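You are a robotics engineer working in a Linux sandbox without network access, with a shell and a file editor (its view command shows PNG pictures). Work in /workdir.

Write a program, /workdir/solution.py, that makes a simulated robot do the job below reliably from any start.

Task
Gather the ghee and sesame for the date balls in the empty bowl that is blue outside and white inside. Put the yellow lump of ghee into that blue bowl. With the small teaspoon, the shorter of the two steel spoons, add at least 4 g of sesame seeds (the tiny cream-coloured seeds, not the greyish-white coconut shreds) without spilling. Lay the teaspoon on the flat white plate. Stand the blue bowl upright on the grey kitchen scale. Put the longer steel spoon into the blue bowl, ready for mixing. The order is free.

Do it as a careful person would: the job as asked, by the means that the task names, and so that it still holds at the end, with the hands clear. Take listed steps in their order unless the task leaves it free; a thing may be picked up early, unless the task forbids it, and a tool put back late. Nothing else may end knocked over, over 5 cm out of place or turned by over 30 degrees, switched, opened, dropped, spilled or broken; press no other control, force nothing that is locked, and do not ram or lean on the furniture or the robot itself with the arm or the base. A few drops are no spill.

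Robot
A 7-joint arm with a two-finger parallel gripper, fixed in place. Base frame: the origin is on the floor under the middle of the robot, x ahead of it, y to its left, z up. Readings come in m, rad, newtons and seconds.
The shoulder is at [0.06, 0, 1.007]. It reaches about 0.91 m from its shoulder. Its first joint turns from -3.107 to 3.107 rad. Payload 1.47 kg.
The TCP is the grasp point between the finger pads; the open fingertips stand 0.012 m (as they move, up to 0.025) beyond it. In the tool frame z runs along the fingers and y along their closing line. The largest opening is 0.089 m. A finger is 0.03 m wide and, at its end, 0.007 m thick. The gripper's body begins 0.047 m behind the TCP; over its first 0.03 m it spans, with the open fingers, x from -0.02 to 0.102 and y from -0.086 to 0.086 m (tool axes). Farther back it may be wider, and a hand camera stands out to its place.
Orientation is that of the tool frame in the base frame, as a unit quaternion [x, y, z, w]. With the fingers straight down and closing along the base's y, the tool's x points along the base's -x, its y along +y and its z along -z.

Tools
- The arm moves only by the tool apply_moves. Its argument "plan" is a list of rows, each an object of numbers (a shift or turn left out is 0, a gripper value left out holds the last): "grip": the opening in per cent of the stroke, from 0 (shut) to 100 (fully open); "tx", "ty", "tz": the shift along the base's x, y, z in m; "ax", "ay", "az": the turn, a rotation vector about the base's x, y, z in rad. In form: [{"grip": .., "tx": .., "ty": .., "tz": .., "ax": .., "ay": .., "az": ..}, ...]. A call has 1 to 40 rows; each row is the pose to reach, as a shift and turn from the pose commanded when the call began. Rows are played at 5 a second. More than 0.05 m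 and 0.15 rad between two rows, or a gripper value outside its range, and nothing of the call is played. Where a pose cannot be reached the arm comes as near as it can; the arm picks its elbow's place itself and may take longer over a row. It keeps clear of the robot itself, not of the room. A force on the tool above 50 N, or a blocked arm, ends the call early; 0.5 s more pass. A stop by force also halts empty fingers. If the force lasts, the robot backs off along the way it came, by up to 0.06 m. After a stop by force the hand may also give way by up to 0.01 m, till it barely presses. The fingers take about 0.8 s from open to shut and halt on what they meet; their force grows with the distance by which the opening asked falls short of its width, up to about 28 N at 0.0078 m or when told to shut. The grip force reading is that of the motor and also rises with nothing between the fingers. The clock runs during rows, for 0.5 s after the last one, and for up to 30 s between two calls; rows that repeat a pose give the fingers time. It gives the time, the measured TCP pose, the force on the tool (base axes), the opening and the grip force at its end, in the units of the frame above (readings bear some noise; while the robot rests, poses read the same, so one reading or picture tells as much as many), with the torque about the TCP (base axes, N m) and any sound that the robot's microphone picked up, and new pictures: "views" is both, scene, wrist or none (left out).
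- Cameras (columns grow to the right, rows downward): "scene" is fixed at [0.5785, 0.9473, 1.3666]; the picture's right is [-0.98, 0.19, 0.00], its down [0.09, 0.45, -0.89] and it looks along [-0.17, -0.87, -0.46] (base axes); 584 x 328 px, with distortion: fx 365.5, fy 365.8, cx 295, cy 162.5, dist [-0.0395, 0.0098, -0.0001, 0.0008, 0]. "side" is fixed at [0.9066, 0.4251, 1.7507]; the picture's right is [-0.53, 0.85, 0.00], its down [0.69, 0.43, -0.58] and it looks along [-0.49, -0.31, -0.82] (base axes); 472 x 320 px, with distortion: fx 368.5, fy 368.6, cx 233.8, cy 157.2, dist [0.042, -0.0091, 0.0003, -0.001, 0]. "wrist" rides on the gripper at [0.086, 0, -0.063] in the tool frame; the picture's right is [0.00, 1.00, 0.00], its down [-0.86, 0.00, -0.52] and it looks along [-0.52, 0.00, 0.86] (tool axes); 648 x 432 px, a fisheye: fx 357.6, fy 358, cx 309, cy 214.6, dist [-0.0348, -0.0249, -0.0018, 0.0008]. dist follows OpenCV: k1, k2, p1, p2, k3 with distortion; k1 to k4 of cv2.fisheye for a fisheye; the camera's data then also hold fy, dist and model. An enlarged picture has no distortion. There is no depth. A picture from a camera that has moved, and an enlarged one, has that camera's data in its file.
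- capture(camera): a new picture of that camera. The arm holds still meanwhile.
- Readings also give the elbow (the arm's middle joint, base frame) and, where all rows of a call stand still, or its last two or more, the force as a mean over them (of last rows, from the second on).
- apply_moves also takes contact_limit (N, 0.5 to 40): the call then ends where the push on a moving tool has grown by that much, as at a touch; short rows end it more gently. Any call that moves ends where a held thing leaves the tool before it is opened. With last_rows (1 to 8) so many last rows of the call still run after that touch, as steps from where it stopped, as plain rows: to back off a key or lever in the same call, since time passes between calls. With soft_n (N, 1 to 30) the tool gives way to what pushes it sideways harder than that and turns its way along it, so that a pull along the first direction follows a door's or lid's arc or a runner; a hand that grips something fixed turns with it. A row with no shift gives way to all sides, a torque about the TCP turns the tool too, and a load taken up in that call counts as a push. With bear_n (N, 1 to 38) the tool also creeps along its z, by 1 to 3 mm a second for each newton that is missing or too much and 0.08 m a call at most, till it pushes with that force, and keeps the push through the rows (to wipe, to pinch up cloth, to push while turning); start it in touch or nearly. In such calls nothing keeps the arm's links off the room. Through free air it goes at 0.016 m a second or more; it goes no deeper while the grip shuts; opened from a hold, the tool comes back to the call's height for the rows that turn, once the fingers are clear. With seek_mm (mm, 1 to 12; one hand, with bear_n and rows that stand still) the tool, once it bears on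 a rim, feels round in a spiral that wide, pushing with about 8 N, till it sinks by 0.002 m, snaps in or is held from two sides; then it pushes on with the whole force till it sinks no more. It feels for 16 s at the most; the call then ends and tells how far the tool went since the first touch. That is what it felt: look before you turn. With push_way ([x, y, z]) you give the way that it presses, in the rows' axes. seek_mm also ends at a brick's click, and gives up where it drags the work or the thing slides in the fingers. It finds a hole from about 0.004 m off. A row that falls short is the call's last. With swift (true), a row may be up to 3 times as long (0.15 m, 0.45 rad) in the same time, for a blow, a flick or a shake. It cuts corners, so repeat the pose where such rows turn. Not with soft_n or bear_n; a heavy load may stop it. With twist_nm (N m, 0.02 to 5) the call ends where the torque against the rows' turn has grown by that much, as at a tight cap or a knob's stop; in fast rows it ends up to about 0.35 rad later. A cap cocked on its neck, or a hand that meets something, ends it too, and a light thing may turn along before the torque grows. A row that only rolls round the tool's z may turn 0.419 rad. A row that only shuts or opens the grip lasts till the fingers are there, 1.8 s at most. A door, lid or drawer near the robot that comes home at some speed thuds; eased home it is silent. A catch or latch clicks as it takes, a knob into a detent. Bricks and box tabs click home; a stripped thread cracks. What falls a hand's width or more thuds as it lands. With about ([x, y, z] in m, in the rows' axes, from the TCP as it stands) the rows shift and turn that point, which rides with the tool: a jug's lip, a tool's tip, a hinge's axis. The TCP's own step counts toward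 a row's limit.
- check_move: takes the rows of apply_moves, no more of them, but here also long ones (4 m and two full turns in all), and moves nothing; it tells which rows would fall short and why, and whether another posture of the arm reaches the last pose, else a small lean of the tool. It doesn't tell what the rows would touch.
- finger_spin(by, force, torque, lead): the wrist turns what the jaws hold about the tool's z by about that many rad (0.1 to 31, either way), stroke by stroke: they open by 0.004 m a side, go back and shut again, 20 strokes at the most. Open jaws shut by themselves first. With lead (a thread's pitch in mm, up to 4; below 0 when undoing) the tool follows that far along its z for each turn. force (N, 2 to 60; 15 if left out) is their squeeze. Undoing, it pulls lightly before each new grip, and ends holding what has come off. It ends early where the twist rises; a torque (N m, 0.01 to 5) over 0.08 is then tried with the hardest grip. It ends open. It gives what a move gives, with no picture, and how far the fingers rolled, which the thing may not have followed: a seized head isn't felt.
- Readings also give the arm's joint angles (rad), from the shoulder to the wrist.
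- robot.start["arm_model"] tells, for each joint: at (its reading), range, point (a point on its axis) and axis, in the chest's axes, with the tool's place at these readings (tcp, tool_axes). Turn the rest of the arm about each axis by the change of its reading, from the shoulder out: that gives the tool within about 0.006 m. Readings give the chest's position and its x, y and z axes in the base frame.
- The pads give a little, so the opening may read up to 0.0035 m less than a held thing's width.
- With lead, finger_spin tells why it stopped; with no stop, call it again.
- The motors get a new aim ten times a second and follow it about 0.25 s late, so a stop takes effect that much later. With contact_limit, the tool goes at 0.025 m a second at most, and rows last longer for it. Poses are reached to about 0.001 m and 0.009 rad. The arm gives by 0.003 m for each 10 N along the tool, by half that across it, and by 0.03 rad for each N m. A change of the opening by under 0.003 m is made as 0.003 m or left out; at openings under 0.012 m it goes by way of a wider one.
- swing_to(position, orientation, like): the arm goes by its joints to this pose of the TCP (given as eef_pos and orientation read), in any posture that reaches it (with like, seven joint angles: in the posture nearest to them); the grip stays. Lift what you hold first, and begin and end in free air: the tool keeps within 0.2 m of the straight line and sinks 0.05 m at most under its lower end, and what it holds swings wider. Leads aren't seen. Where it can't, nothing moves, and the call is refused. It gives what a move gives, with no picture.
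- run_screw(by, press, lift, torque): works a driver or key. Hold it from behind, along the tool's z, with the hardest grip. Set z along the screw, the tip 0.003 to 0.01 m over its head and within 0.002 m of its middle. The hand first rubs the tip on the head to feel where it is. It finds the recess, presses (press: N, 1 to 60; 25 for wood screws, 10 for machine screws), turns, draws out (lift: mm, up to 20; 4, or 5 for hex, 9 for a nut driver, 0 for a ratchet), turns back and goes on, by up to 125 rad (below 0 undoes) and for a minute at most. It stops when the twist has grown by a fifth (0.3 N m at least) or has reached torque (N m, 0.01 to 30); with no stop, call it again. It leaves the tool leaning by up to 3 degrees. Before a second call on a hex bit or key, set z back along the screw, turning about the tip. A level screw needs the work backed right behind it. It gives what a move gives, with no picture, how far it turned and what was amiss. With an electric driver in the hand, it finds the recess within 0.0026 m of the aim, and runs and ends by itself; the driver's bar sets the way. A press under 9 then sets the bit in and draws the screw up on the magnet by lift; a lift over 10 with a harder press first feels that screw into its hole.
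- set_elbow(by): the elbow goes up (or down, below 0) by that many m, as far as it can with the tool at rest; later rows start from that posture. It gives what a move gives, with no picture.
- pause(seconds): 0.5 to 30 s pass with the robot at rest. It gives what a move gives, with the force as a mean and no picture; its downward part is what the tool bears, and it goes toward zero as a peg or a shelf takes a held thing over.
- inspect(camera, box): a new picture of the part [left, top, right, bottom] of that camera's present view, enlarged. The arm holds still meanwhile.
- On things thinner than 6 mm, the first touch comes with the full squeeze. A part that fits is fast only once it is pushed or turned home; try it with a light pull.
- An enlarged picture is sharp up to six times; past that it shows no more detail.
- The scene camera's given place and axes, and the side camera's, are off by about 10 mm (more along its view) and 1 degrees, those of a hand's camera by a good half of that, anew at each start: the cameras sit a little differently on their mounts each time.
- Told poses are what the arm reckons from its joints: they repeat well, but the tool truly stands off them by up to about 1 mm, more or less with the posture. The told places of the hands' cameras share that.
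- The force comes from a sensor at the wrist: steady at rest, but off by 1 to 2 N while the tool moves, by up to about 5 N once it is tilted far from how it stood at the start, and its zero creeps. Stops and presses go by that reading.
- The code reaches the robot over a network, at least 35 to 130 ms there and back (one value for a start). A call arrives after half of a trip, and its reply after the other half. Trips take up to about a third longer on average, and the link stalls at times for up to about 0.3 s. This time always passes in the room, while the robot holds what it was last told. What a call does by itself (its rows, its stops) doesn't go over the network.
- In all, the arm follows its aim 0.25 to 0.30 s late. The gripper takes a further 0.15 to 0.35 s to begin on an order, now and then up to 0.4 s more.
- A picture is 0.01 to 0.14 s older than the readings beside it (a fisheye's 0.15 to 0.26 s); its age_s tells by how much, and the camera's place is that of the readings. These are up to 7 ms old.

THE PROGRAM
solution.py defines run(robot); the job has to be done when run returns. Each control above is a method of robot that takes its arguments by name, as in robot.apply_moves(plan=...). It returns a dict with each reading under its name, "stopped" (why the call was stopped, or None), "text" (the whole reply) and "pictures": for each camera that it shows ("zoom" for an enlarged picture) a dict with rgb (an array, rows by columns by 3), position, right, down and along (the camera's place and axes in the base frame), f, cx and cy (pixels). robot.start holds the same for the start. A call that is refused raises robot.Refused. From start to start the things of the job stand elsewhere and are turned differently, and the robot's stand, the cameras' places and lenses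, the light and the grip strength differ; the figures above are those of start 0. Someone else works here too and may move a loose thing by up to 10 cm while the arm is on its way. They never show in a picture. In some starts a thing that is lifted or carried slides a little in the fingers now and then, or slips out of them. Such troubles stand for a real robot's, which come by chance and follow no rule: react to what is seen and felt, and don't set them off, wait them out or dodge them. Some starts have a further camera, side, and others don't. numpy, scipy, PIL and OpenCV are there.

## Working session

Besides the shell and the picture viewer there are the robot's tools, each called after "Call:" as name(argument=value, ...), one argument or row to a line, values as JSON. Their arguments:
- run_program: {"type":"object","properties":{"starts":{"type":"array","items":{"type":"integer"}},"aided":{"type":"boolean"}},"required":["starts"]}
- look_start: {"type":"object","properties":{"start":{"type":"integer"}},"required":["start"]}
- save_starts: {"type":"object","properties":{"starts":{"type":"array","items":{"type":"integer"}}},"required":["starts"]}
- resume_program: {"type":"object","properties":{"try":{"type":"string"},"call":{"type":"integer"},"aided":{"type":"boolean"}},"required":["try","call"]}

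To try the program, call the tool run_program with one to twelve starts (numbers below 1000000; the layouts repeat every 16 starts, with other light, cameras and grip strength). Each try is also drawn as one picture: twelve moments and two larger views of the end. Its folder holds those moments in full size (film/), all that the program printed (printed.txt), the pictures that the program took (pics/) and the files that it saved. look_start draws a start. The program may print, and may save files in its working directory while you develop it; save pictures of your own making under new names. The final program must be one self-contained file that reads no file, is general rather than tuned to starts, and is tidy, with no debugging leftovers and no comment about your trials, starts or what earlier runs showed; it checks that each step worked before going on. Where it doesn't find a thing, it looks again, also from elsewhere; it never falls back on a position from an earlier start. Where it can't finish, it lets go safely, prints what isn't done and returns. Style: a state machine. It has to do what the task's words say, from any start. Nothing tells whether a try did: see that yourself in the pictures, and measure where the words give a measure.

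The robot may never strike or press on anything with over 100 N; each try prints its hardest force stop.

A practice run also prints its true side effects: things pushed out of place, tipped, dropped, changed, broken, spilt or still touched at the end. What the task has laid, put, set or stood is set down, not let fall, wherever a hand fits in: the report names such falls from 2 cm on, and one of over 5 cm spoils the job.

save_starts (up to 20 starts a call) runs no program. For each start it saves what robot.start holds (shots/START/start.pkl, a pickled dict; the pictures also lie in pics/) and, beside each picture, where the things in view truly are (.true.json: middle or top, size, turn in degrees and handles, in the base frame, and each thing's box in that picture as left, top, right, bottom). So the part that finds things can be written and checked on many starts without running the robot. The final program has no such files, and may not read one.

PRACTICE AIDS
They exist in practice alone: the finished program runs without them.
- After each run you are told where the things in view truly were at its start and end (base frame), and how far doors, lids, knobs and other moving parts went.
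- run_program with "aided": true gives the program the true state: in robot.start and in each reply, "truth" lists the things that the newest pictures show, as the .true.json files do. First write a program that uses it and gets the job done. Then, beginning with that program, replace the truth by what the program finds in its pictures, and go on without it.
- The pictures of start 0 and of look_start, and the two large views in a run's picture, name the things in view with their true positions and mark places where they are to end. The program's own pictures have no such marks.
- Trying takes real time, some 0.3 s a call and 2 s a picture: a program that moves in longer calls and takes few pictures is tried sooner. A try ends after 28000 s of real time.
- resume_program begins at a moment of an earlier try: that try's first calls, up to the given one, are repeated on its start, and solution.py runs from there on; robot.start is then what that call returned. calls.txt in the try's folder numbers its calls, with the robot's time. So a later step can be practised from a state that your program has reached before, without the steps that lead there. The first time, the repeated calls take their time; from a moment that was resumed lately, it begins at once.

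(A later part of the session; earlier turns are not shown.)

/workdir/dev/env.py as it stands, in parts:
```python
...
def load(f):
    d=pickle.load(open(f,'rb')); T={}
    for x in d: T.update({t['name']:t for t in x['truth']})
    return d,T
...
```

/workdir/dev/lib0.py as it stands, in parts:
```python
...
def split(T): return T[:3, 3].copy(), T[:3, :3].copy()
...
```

View /workdir/v/m.jpg

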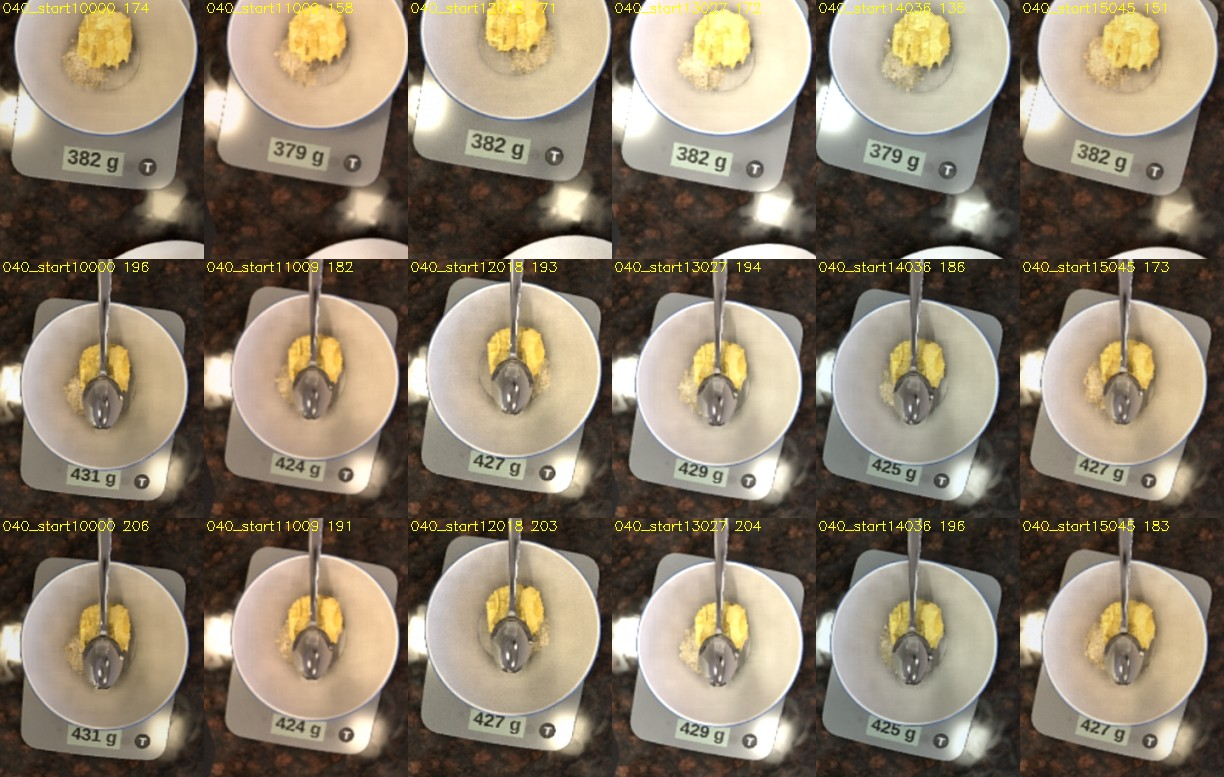

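Call:
run_program(
  starts=[16054,17063,18072,19081,20090,21099,22108,23117,24126,25135],
)

```text
start 16054: the program ran to its end; ended at 332 s after 161 calls; force stops 0; side effects: none; picture: runs/041_start16054/film.png
truly, at the start (base frame, m): ghee lump middle [0.284, 0.354, 0.919]; cereal bowl middle [0.432, 0.19, 0.934], turned -50.0 degrees; teaspoon middle [0.479, 0.536, 0.907], turned -144.0 degrees; sesame bowl middle [0.653, 0.249, 0.925], turned -45.0 degrees; side plate middle [0.283, 0.354, 0.91], turned -45.0 degrees; kitchen scale pan top [0.39, 0.632, 0.918], turned -41.0 degrees; spoon middle [0.532, -0.003, 0.909], turned -124.0 degrees
truly, at the end (base frame, m): ghee lump middle [0.4, 0.643, 0.94]; cereal bowl middle [0.389, 0.631, 0.952], turned -17.0 degrees; teaspoon middle [0.282, 0.354, 0.913], turned 148.0 degrees; sesame bowl middle [0.653, 0.249, 0.925], turned -45.0 degrees; side plate middle [0.283, 0.354, 0.91], turned -45.0 degrees; kitchen scale pan top [0.39, 0.632, 0.918], turned -41.0 degrees; spoon middle [0.409, 0.669, 0.975], turned -118.0 degrees; kitchen scale middle [0.378, 0.619, 0.909], turned -41.0 degrees; kitchen scale tare button middle [0.363, 0.518, 0.919], slid to -0.0 (shut 0.0, open 0.002); grinder lid middle [0.622, 0.821, 1.093], turned -45.0 degrees; pulse key middle [0.559, 0.758, 0.931], slid to -0.0 (shut 0.0, open 0.002); pistachio bowl middle [0.596, 0.449, 0.925], turned -45.0 degrees; grinder jug middle [0.637, 0.805, 1.029], turned -45.0 degrees; walnut piece middle [0.579, 0.375, 0.931], turned -45.0 degrees; walnut piece middle [0.568, 0.363, 0.927], turned -46.0 degrees; walnut piece middle [0.557, 0.353, 0.927], turned -20.0 degrees
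truly, parts that move: kitchen scale tare button slides from 0 (shut) to 2 (open) mm: -0 at the start, -0 to -0 on the way, -0 at the end; pulse key slides from 0 (shut) to 2 (open) mm: -0 at the start, -0 to -0 on the way, -0 at the end
The job is done.

start 17063: the program ran to its end; ended at 367 s after 172 calls; force stops 0; side effects: none; picture: runs/041_start17063/film.png
truly, at the start (base frame, m): ghee lump middle [0.248, 0.318, 0.919]; cereal bowl middle [0.359, 0.097, 0.934], turned -31.0 degrees; teaspoon middle [0.429, 0.439, 0.907], turned -127.0 degrees; sesame bowl middle [0.617, 0.213, 0.925], turned -45.0 degrees; side plate middle [0.247, 0.318, 0.91], turned -45.0 degrees; kitchen scale pan top [0.355, 0.597, 0.918], turned -41.0 degrees; spoon middle [0.605, -0.012, 0.909], turned -84.0 degrees; walnut half middle [0.527, 0.271, 0.93], turned -54.0 degrees
truly, at the end (base frame, m): ghee lump middle [0.352, 0.615, 0.94]; cereal bowl middle [0.354, 0.597, 0.952], turned 61.0 degrees; teaspoon middle [0.248, 0.318, 0.913], turned -32.0 degrees; sesame bowl middle [0.617, 0.213, 0.925], turned -45.0 degrees; side plate middle [0.247, 0.318, 0.91], turned -45.0 degrees; kitchen scale pan top [0.355, 0.597, 0.918], turned -41.0 degrees; spoon middle [0.356, 0.64, 0.975], turned -94.0 degrees; kitchen scale middle [0.343, 0.583, 0.909], turned -41.0 degrees; kitchen scale tare button middle [0.328, 0.483, 0.919], slid to -0.0 (shut 0.0, open 0.002); grinder lid middle [0.587, 0.785, 1.093], turned -45.0 degrees; pulse key middle [0.524, 0.722, 0.931], slid to -0.0 (shut 0.0, open 0.002); grinder jug middle [0.602, 0.77, 1.029], turned -45.0 degrees; pistachio bowl middle [0.561, 0.413, 0.925], turned -45.0 degrees; walnut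 piece middle [0.504, 0.319, 0.932], turned -19.0 degrees; walnut piece middle [0.544, 0.34, 0.931], turned -45.0 degrees; walnut piece middle [0.532, 0.328, 0.927], turned -46.0 degrees
truly, parts that move: kitchen scale tare button slides from 0 (shut) to 2 (open) mm: -0 at the start, -0 to -0 on the way, -0 at the end; pulse key slides from 0 (shut) to 2 (open) mm: -0 at the start, -0 to -0 on the way, -0 at the end
The job is done.

start 18072: the program ran to its end; ended at 297 s after 140 calls; force stops 0; side effects: none; picture: runs/041_start18072/film.png
truly, at the start (base frame, m): ghee lump middle [0.284, 0.354, 0.919]; cereal bowl middle [0.419, 0.151, 0.934], turned -91.0 degrees; teaspoon middle [0.427, 0.477, 0.907], turned 37.0 degrees; sesame bowl middle [0.653, 0.248, 0.925], turned -45.0 degrees; side plate middle [0.283, 0.354, 0.91], turned -45.0 degrees; kitchen scale pan top [0.39, 0.632, 0.918], turned -41.0 degrees; spoon middle [0.724, 0.035, 0.909], turned 164.0 degrees; kitchen scale tare button middle [0.363, 0.518, 0.919], slid to -0.0 (shut 0.0, open 0.002)
truly, at the end (base frame, m): ghee lump middle [0.402, 0.644, 0.94]; cereal bowl middle [0.39, 0.632, 0.952], turned -52.0 degrees; teaspoon middle [0.283, 0.353, 0.913], turned 149.0 degrees; sesame bowl middle [0.653, 0.248, 0.925], turned -45.0 degrees; side plate middle [0.283, 0.354, 0.91], turned -45.0 degrees; kitchen scale pan top [0.39, 0.632, 0.918], turned -41.0 degrees; spoon middle [0.41, 0.67, 0.975], turned -119.0 degrees; kitchen scale middle [0.378, 0.619, 0.909], turned -41.0 degrees; kitchen scale tare button middle [0.363, 0.518, 0.919], slid to -0.0 (shut 0.0, open 0.002); grinder lid middle [0.622, 0.82, 1.093], turned -45.0 degrees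; pulse key middle [0.559, 0.757, 0.931], slid to -0.0 (shut 0.0, open 0.002); grinder jug middle [0.637, 0.805, 1.029], turned -45.0 degrees; pistachio bowl middle [0.596, 0.449, 0.925], turned -45.0 degrees; walnut piece middle [0.54, 0.354, 0.932], turned -19.0 degrees; walnut piece middle [0.579, 0.375, 0.931], turned -45.0 degrees; walnut piece middle [0.568, 0.363, 0.927], turned -46.0 degrees
truly, parts that move: kitchen scale tare button slides from 0 (shut) to 2 (open) mm: -0 at the start, -0 to -0 on the way, -0 at the end; pulse key slides from 0 (shut) to 2 (open) mm: -0 at the start, -0 to -0 on the way, -0 at the end; top left island unit drawer slides from 0 (shut) to 475 (open) mm: 0 at the start, 0 to 0 on the way, 0 at the end
The job is done.

start 19081: the program ran to its end; ended at 325 s after 159 calls; force stops 0; side effects: none; picture: runs/041_start19081/film.png
truly, at the start (base frame, m): ghee lump middle [0.319, 0.318, 0.919]; cereal bowl middle [0.41, 0.106, 0.934], turned 28.0 degrees; teaspoon middle [0.534, 0.453, 0.907], turned -140.0 degrees; sesame bowl middle [0.688, 0.213, 0.925], turned -45.0 degrees; side plate middle [0.318, 0.318, 0.91], turned -45.0 degrees; kitchen scale pan top [0.425, 0.597, 0.918], turned -41.0 degrees; spoon middle [0.677, 0.021, 0.909], turned -76.0 degrees; kitchen scale tare button middle [0.399, 0.483, 0.919], slid to -0.0 (shut 0.0, open 0.002); walnut piece middle [0.575, 0.319, 0.932], turned -19.0 degrees; walnut piece middle [0.579, 0.303, 0.929], turned -42.0 degrees; walnut half middle [0.596, 0.29, 0.933], turned -46.0 degrees; walnut piece middle [0.592, 0.318, 0.927], turned -20.0 degrees; walnut half middle [0.597, 0.271, 0.93], turned -54.0 degrees; walnut piece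 middle [0.603, 0.328, 0.927], turned -46.0 degrees; walnut piece middle [0.613, 0.305, 0.929], turned -52.0 degrees; walnut piece middle [0.618, 0.326, 0.934], turned -48.0 degrees
truly, at the end (base frame, m): ghee lump middle [0.436, 0.606, 0.94]; cereal bowl middle [0.425, 0.594, 0.952], turned 69.0 degrees; teaspoon middle [0.319, 0.319, 0.913], turned -41.0 degrees; sesame bowl middle [0.688, 0.213, 0.925], turned -45.0 degrees; side plate middle [0.318, 0.318, 0.91], turned -45.0 degrees; kitchen scale pan top [0.425, 0.597, 0.918], turned -41.0 degrees; spoon middle [0.448, 0.631, 0.975], turned -122.0 degrees; kitchen scale middle [0.413, 0.584, 0.909], turned -41.0 degrees; kitchen scale tare button middle [0.399, 0.483, 0.919], slid to -0.0 (shut 0.0, open 0.002); grinder lid middle [0.657, 0.785, 1.093], turned -45.0 degrees; pulse key middle [0.594, 0.722, 0.931], slid to -0.0 (shut 0.0, open 0.002); pistachio bowl middle [0.631, 0.413, 0.925], turned -45.0 degrees; grinder jug middle [0.673, 0.77, 1.029], turned -45.0 degrees; walnut piece middle [0.575, 0.319, 0.932], turned -19.0 degrees; walnut piece middle [0.614, 0.34, 0.931], turned -45.0 degrees; walnut piece middle [0.603, 0.328, 0.927], turned -46.0 degrees
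truly, parts that move: kitchen scale tare button slides from 0 (shut) to 2 (open) mm: -0 at the start, -0 to -0 on the way, -0 at the end; pulse key slides from 0 (shut) to 2 (open) mm: -0 at the start, -0 to -0 on the way, -0 at the end; top left island unit drawer slides from 0 (shut) to 475 (open) mm: 0 at the start, 0 to 0 on the way, 0 at the end
The job is done.

start 20090: the program ran to its end; ended at 389 s after 189 calls; force stops 0; side effects: none; picture: runs/041_start20090/film.png
truly, at the start (base frame, m): ghee lump middle [0.284, 0.283, 0.919]; cereal bowl middle [0.496, 0.089, 0.934], turned 49.0 degrees; teaspoon middle [0.518, 0.482, 0.907], turned 38.0 degrees; sesame bowl middle [0.653, 0.178, 0.925], turned -45.0 degrees; side plate middle [0.283, 0.283, 0.91], turned -45.0 degrees; kitchen scale pan top [0.39, 0.562, 0.918], turned -41.0 degrees; spoon middle [0.673, -0.028, 0.909], turned 157.0 degrees; walnut half middle [0.562, 0.236, 0.93], turned -54.0 degrees; walnut half middle [0.561, 0.255, 0.933], turned -46.0 degrees; walnut piece middle [0.582, 0.227, 0.927], turned -21.0 degrees; walnut piece middle [0.557, 0.282, 0.927], turned -20.0 degrees; walnut half middle [0.585, 0.245, 0.932], turned -54.0 degrees; walnut piece middle [0.578, 0.27, 0.929], turned -52.0 degrees; walnut bowl middle [0.576, 0.264, 0.925], turned -45.0 degrees; walnut piece middle [0.583, 0.291, 0.934], turned -48.0 degrees; walnut piece middle [0.611, 0.244, 0.935], turned -64.0 degrees
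truly, at the end (base frame, m): ghee lump middle [0.399, 0.571, 0.939]; cereal bowl middle [0.387, 0.559, 0.952], turned 93.0 degrees; teaspoon middle [0.282, 0.283, 0.913], turned 143.0 degrees; sesame bowl middle [0.653, 0.178, 0.925], turned -45.0 degrees; side plate middle [0.283, 0.283, 0.91], turned -45.0 degrees; kitchen scale pan top [0.39, 0.562, 0.918], turned -41.0 degrees; spoon middle [0.408, 0.596, 0.975], turned -122.0 degrees; kitchen scale middle [0.378, 0.548, 0.909], turned -41.0 degrees; kitchen scale tare button middle [0.363, 0.447, 0.919], slid to -0.0 (shut 0.0, open 0.002); grinder lid middle [0.622, 0.75, 1.093], turned -45.0 degrees; pulse key middle [0.559, 0.687, 0.931], slid to -0.0 (shut 0.0, open 0.002); pistachio bowl middle [0.596, 0.378, 0.925], turned -45.0 degrees; grinder jug middle [0.637, 0.734, 1.029], turned -45.0 degrees; walnut piece middle [0.54, 0.284, 0.932], turned -19.0 degrees; walnut piece middle [0.579, 0.304, 0.931], turned -45.0 degrees; walnut piece middle [0.568, 0.292, 0.927], turned -46.0 degrees
truly, parts that move: kitchen scale tare button slides from 0 (shut) to 2 (open) mm: -0 at the start, -0 to -0 on the way, -0 at the end; pulse key slides from 0 (shut) to 2 (open) mm: -0 at the start, -0 to -0 on the way, -0 at the end; top left island unit drawer slides from 0 (shut) to 475 (open) mm: 0 at the start, 0 to 0 on the way, 0 at the end
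Trouble in put_long_spoon: stopped in row 6: the held thing left the tool; the commanded pose is now the measured one
The job is done.

start 21099: the program ran to its end; ended at 347 s after 169 calls; force stops 0; side effects: none; picture: runs/041_start21099/film.png
truly, at the start (base frame, m): ghee lump middle [0.284, 0.354, 0.919]; cereal bowl middle [0.511, 0.125, 0.934], turned 140.0 degrees; teaspoon middle [0.449, 0.499, 0.907], turned 49.0 degrees; sesame bowl middle [0.653, 0.248, 0.925], turned -45.0 degrees; side plate middle [0.283, 0.354, 0.91], turned -45.0 degrees; kitchen scale pan top [0.39, 0.632, 0.918], turned -41.0 degrees; spoon middle [0.67, 0.007, 0.909], turned 149.0 degrees; kitchen scale tare button middle [0.363, 0.518, 0.919], slid to -0.0 (shut 0.0, open 0.002); walnut piece middle [0.54, 0.354, 0.932], turned -19.0 degrees; walnut piece middle [0.544, 0.338, 0.929], turned -42.0 degrees; walnut half middle [0.561, 0.325, 0.933], turned -46.0 degrees; walnut half middle [0.562, 0.307, 0.93], turned -54.0 degrees; walnut piece middle [0.557, 0.353, 0.927], turned -20.0 degrees; walnut piece middle [0.578, 0.341, 0.929], turned -52.0 degrees; walnut half middle [0.585, 0.316, 0.932], turned -54.0 degrees; walnut bowl middle [0.576, 0.335, 0.925], turned -45.0 degrees
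truly, at the end (base frame, m): ghee lump middle [0.401, 0.642, 0.939]; cereal bowl middle [0.389, 0.631, 0.952], turned 173.0 degrees; teaspoon middle [0.284, 0.353, 0.913], turned 149.0 degrees; sesame bowl middle [0.653, 0.248, 0.925], turned -45.0 degrees; side plate middle [0.283, 0.354, 0.91], turned -45.0 degrees; kitchen scale pan top [0.39, 0.632, 0.918], turned -41.0 degrees; spoon middle [0.409, 0.669, 0.975], turned -118.0 degrees; kitchen scale middle [0.378, 0.619, 0.909], turned -41.0 degrees; kitchen scale tare button middle [0.363, 0.518, 0.919], slid to -0.0 (shut 0.0, open 0.002); grinder lid middle [0.622, 0.82, 1.093], turned -45.0 degrees; pulse key middle [0.559, 0.757, 0.931], slid to -0.0 (shut 0.0, open 0.002); grinder jug middle [0.637, 0.805, 1.029], turned -45.0 degrees; pistachio bowl middle [0.596, 0.449, 0.925], turned -45.0 degrees; walnut piece middle [0.54, 0.354, 0.932], turned -19.0 degrees; walnut piece middle [0.579, 0.375, 0.931], turned -45.0 degrees; walnut piece middle [0.568, 0.363, 0.927], turned -46.0 degrees
truly, parts that move: kitchen scale tare button slides from 0 (shut) to 2 (open) mm: -0 at the start, -0 to -0 on the way, -0 at the end; top left island unit drawer slides from 0 (shut) to 475 (open) mm: 0 at the start, 0 to 0 on the way, 0 at the end; pulse key slides from 0 (shut) to 2 (open) mm: -0 at the start, -0 to -0 on the way, -0 at the end
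Trouble in scoop: stopped in row 6: the held thing left the tool; the commanded pose is now the measured one
The job is done.

start 22108: the program ran to its end; ended at 406 s after 196 calls; force stops 0; side effects: none; picture: runs/041_start22108/film.png
truly, at the start (base frame, m): ghee lump middle [0.319, 0.248, 0.919]; cereal bowl middle [0.445, 0.062, 0.934], turned 91.0 degrees; teaspoon middle [0.532, 0.406, 0.907], turned -134.0 degrees; sesame bowl middle [0.688, 0.142, 0.925], turned -45.0 degrees; side plate middle [0.318, 0.247, 0.91], turned -45.0 degrees; kitchen scale pan top [0.425, 0.526, 0.918], turned -41.0 degrees; spoon middle [0.648, -0.075, 0.909], turned -148.0 degrees; kitchen scale tare button middle [0.399, 0.412, 0.919], slid to -0.0 (shut 0.0, open 0.002); kitchen scale middle [0.414, 0.513, 0.909], turned -41.0 degrees
truly, at the end (base frame, m): ghee lump middle [0.433, 0.537, 0.939]; cereal bowl middle [0.424, 0.523, 0.952], turned 135.0 degrees; teaspoon middle [0.319, 0.248, 0.913], turned -49.0 degrees; sesame bowl middle [0.688, 0.142, 0.925], turned -45.0 degrees; side plate middle [0.318, 0.247, 0.91], turned -45.0 degrees; kitchen scale pan top [0.425, 0.526, 0.918], turned -41.0 degrees; spoon middle [0.448, 0.557, 0.975], turned -125.0 degrees; kitchen scale middle [0.414, 0.513, 0.909], turned -41.0 degrees; kitchen scale tare button middle [0.399, 0.412, 0.919], slid to -0.0 (shut 0.0, open 0.002); grinder lid middle [0.658, 0.714, 1.093], turned -45.0 degrees; pulse key middle [0.595, 0.651, 0.931], slid to -0.0 (shut 0.0, open 0.002); pistachio bowl middle [0.632, 0.342, 0.925], turned -45.0 degrees; grinder jug middle [0.673, 0.699, 1.029], turned -45.0 degrees; walnut piece middle [0.575, 0.248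, 0.932], turned -19.0 degrees; walnut piece middle [0.614, 0.269, 0.931], turned -45.0 degrees; walnut piece middle [0.603, 0.257, 0.927], turned -46.0 degrees
truly, parts that move: kitchen scale tare button slides from 0 (shut) to 2 (open) mm: -0 at the start, -0 to -0 on the way, -0 at the end; pulse key slides from 0 (shut) to 2 (open) mm: -0 at the start, -0 to -0 on the way, -0 at the end
Trouble in lay_teaspoon: stopped in row 6: the held thing left the tool; the commanded pose is now the measured one
Trouble in lay_teaspoon: stopped in row 7: the held thing left the tool; the commanded pose is now the measured one
The job is done.

start 23117: the program ran to its end; ended at 377 s after 173 calls; force stops 0; side effects: none; picture: runs/041_start23117/film.png
truly, at the start (base frame, m): ghee lump middle [0.319, 0.318, 0.919]; cereal bowl middle [0.431, 0.082, 0.934], turned 142.0 degrees; teaspoon middle [0.535, 0.46, 0.907], turned -124.0 degrees; sesame bowl middle [0.688, 0.213, 0.925], turned -45.0 degrees; side plate middle [0.318, 0.318, 0.91], turned -45.0 degrees; kitchen scale pan top [0.425, 0.597, 0.918], turned -41.0 degrees; spoon middle [0.674, -0.129, 0.909], turned 144.0 degrees; walnut half middle [0.597, 0.271, 0.93], turned -54.0 degrees; walnut piece middle [0.579, 0.303, 0.929], turned -42.0 degrees; walnut half middle [0.596, 0.29, 0.933], turned -46.0 degrees; walnut piece middle [0.575, 0.319, 0.932], turned -19.0 degrees
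truly, at the end (base frame, m): ghee lump middle [0.435, 0.608, 0.939]; cereal bowl middle [0.425, 0.595, 0.952], turned -171.0 degrees; teaspoon middle [0.319, 0.318, 0.913], turned 142.0 degrees; sesame bowl middle [0.688, 0.213, 0.925], turned -45.0 degrees; side plate middle [0.318, 0.318, 0.91], turned -45.0 degrees; kitchen scale pan top [0.425, 0.597, 0.918], turned -41.0 degrees; spoon middle [0.447, 0.632, 0.975], turned -122.0 degrees; kitchen scale middle [0.414, 0.583, 0.909], turned -41.0 degrees; kitchen scale tare button middle [0.399, 0.482, 0.919], slid to -0.0 (shut 0.0, open 0.002); grinder lid middle [0.658, 0.785, 1.093], turned -45.0 degrees; pulse key middle [0.595, 0.722, 0.931], slid to -0.0 (shut 0.0, open 0.002); grinder jug middle [0.673, 0.77, 1.029], turned -45.0 degrees; pistachio bowl middle [0.632, 0.413, 0.925], turned -45.0 degrees; walnut piece middle [0.575, 0.319, 0.932], turned -19.0 degrees; walnut piece middle [0.614, 0.34, 0.931], turned -45.0 degrees; walnut piece middle [0.603, 0.327, 0.927], turned -46.0 degrees
truly, parts that move: kitchen scale tare button slides from 0 (shut) to 2 (open) mm: -0 at the start, -0 to -0 on the way, -0 at the end; pulse key slides from 0 (shut) to 2 (open) mm: -0 at the start, -0 to -0 on the way, -0 at the end
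The job is done.

start 24126: the program ran to its end; ended at 295 s after 140 calls; force stops 0; side effects: none; picture: runs/041_start24126/film.png
truly, at the start (base frame, m): ghee lump middle [0.248, 0.318, 0.919]; cereal bowl middle [0.383, 0.137, 0.934], turned -135.0 degrees; teaspoon middle [0.503, 0.493, 0.907], turned 46.0 degrees; sesame bowl middle [0.617, 0.213, 0.925], turned -45.0 degrees; side plate middle [0.247, 0.318, 0.91], turned -45.0 degrees; kitchen scale pan top [0.355, 0.597, 0.918], turned -41.0 degrees; spoon middle [0.595, -0.061, 0.909], turned 146.0 degrees; walnut half middle [0.527, 0.271, 0.93], turned -54.0 degrees; walnut half middle [0.525, 0.29, 0.933], turned -46.0 degrees; walnut piece middle [0.508, 0.303, 0.929], turned -42.0 degrees
truly, at the end (base frame, m): ghee lump middle [0.363, 0.612, 0.939]; cereal bowl middle [0.356, 0.596, 0.952], turned -73.0 degrees; teaspoon middle [0.247, 0.318, 0.913], turned 151.0 degrees; sesame bowl middle [0.617, 0.213, 0.925], turned -45.0 degrees; side plate middle [0.247, 0.318, 0.91], turned -45.0 degrees; kitchen scale pan top [0.355, 0.597, 0.918], turned -41.0 degrees; spoon middle [0.376, 0.635, 0.975], turned -117.0 degrees; kitchen scale middle [0.343, 0.584, 0.909], turned -41.0 degrees; kitchen scale tare button middle [0.328, 0.483, 0.919], slid to -0.0 (shut 0.0, open 0.002); grinder lid middle [0.587, 0.785, 1.093], turned -45.0 degrees; pulse key middle [0.524, 0.722, 0.931], slid to -0.0 (shut 0.0, open 0.002); grinder jug middle [0.602, 0.77, 1.029], turned -45.0 degrees; pistachio bowl middle [0.561, 0.413, 0.925], turned -45.0 degrees; walnut piece middle [0.544, 0.34, 0.931], turned -45.0 degrees; walnut piece middle [0.532, 0.328, 0.927], turned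 -46.0 degrees; walnut piece middle [0.521, 0.318, 0.927], turned -20.0 degrees
truly, parts that move: kitchen scale tare button slides from 0 (shut) to 2 (open) mm: -0 at the start, -0 to -0 on the way, -0 at the end; pulse key slides from 0 (shut) to 2 (open) mm: -0 at the start, -0 to -0 on the way, -0 at the end
The job is done.

start 25135: the program ran to its end; ended at 359 s after 175 calls; force stops 0; side effects: none; picture: runs/041_start25135/film.png
truly, at the start (base frame, m): ghee lump middle [0.249, 0.318, 0.919]; cereal bowl middle [0.406, 0.147, 0.934], turned 89.0 degrees; teaspoon middle [0.441, 0.473, 0.907], turned -120.0 degrees; sesame bowl middle [0.617, 0.213, 0.925], turned -45.0 degrees; side plate middle [0.247, 0.318, 0.91], turned -45.0 degrees; kitchen scale pan top [0.355, 0.597, 0.918], turned -41.0 degrees; spoon middle [0.567, 0.007, 0.909], turned 0.0 degrees; kitchen scale tare button middle [0.328, 0.482, 0.919], slid to -0.0 (shut 0.0, open 0.002); kitchen scale middle [0.343, 0.583, 0.909], turned -41.0 degrees
truly, at the end (base frame, m): ghee lump middle [0.366, 0.612, 0.94]; cereal bowl middle [0.355, 0.597, 0.952], turned 129.0 degrees; teaspoon middle [0.248, 0.318, 0.913], turned -33.0 degrees; sesame bowl middle [0.617, 0.213, 0.925], turned -45.0 degrees; side plate middle [0.247, 0.318, 0.91], turned -45.0 degrees; kitchen scale pan top [0.355, 0.597, 0.918], turned -41.0 degrees; spoon middle [0.356, 0.641, 0.975], turned -95.0 degrees; kitchen scale middle [0.343, 0.583, 0.909], turned -41.0 degrees; kitchen scale tare button middle [0.328, 0.482, 0.919], slid to -0.0 (shut 0.0, open 0.002); grinder lid middle [0.587, 0.785, 1.093], turned -45.0 degrees; pulse key middle [0.524, 0.722, 0.931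], slid to -0.0 (shut 0.0, open 0.002); grinder jug middle [0.602, 0.77, 1.029], turned -45.0 degrees; pistachio bowl middle [0.561, 0.413, 0.925], turned -45.0 degrees; walnut piece middle [0.504, 0.319, 0.932], turned -19.0 degrees; walnut piece middle [0.544, 0.34, 0.931], turned -45.0 degrees; walnut piece middle [0.532, 0.327, 0.927], turned -46.0 degrees
truly, parts that move: kitchen scale tare button slides from 0 (shut) to 2 (open) mm: -0 at the start, -0 to -0 on the way, -0 at the end; pulse key slides from 0 (shut) to 2 (open) mm: -0 at the start, -0 to -0 on the way, -0 at the end; top left island unit drawer slides from 0 (shut) to 475 (open) mm: 0 at the start, 0 to 0 on the way, 0 at the end
Trouble in take_teaspoon: the fingers missed the teaspoon
The job is done.
```

```bash
cd /workdir && python - <<'E'
import sys,glob,json,cv2,numpy as np
cols=[]
for d in sorted(glob.glob('/workdir/runs/041*')):
    F=sorted(glob.glob(d+'/pics/*_wrist.png')); J=[json.load(open(f[:-3]+'json')) for f in F]; end=np.array(J[-1]['position'])
    near=[i for i,j in enumerate(J) if i>12 and j['along'][2]<-.98 and np.linalg.norm(np.array(j['position'])-end)<.075]
    ims=[]
    for i in (near[0],near[-1]):
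        im=cv2.imread(F[i])[70:375,190:430]
        im=cv2.resize(im,None,fx=.85,fy=.85,interpolation=cv2.INTER_AREA); cv2.putText(im,d.split('/')[-1]+' '+F[i][-13:-10],(2,12),0,.45,(0,255,255),1); ims.append(im)
    cols.append(np.vstack(ims))
cv2.imwrite('/workdir/v/m.jpg',np.vstack([np.hstack(cols[:5]),np.hstack(cols[5:])]),[1,90])
E
```

```text
(no output)
```

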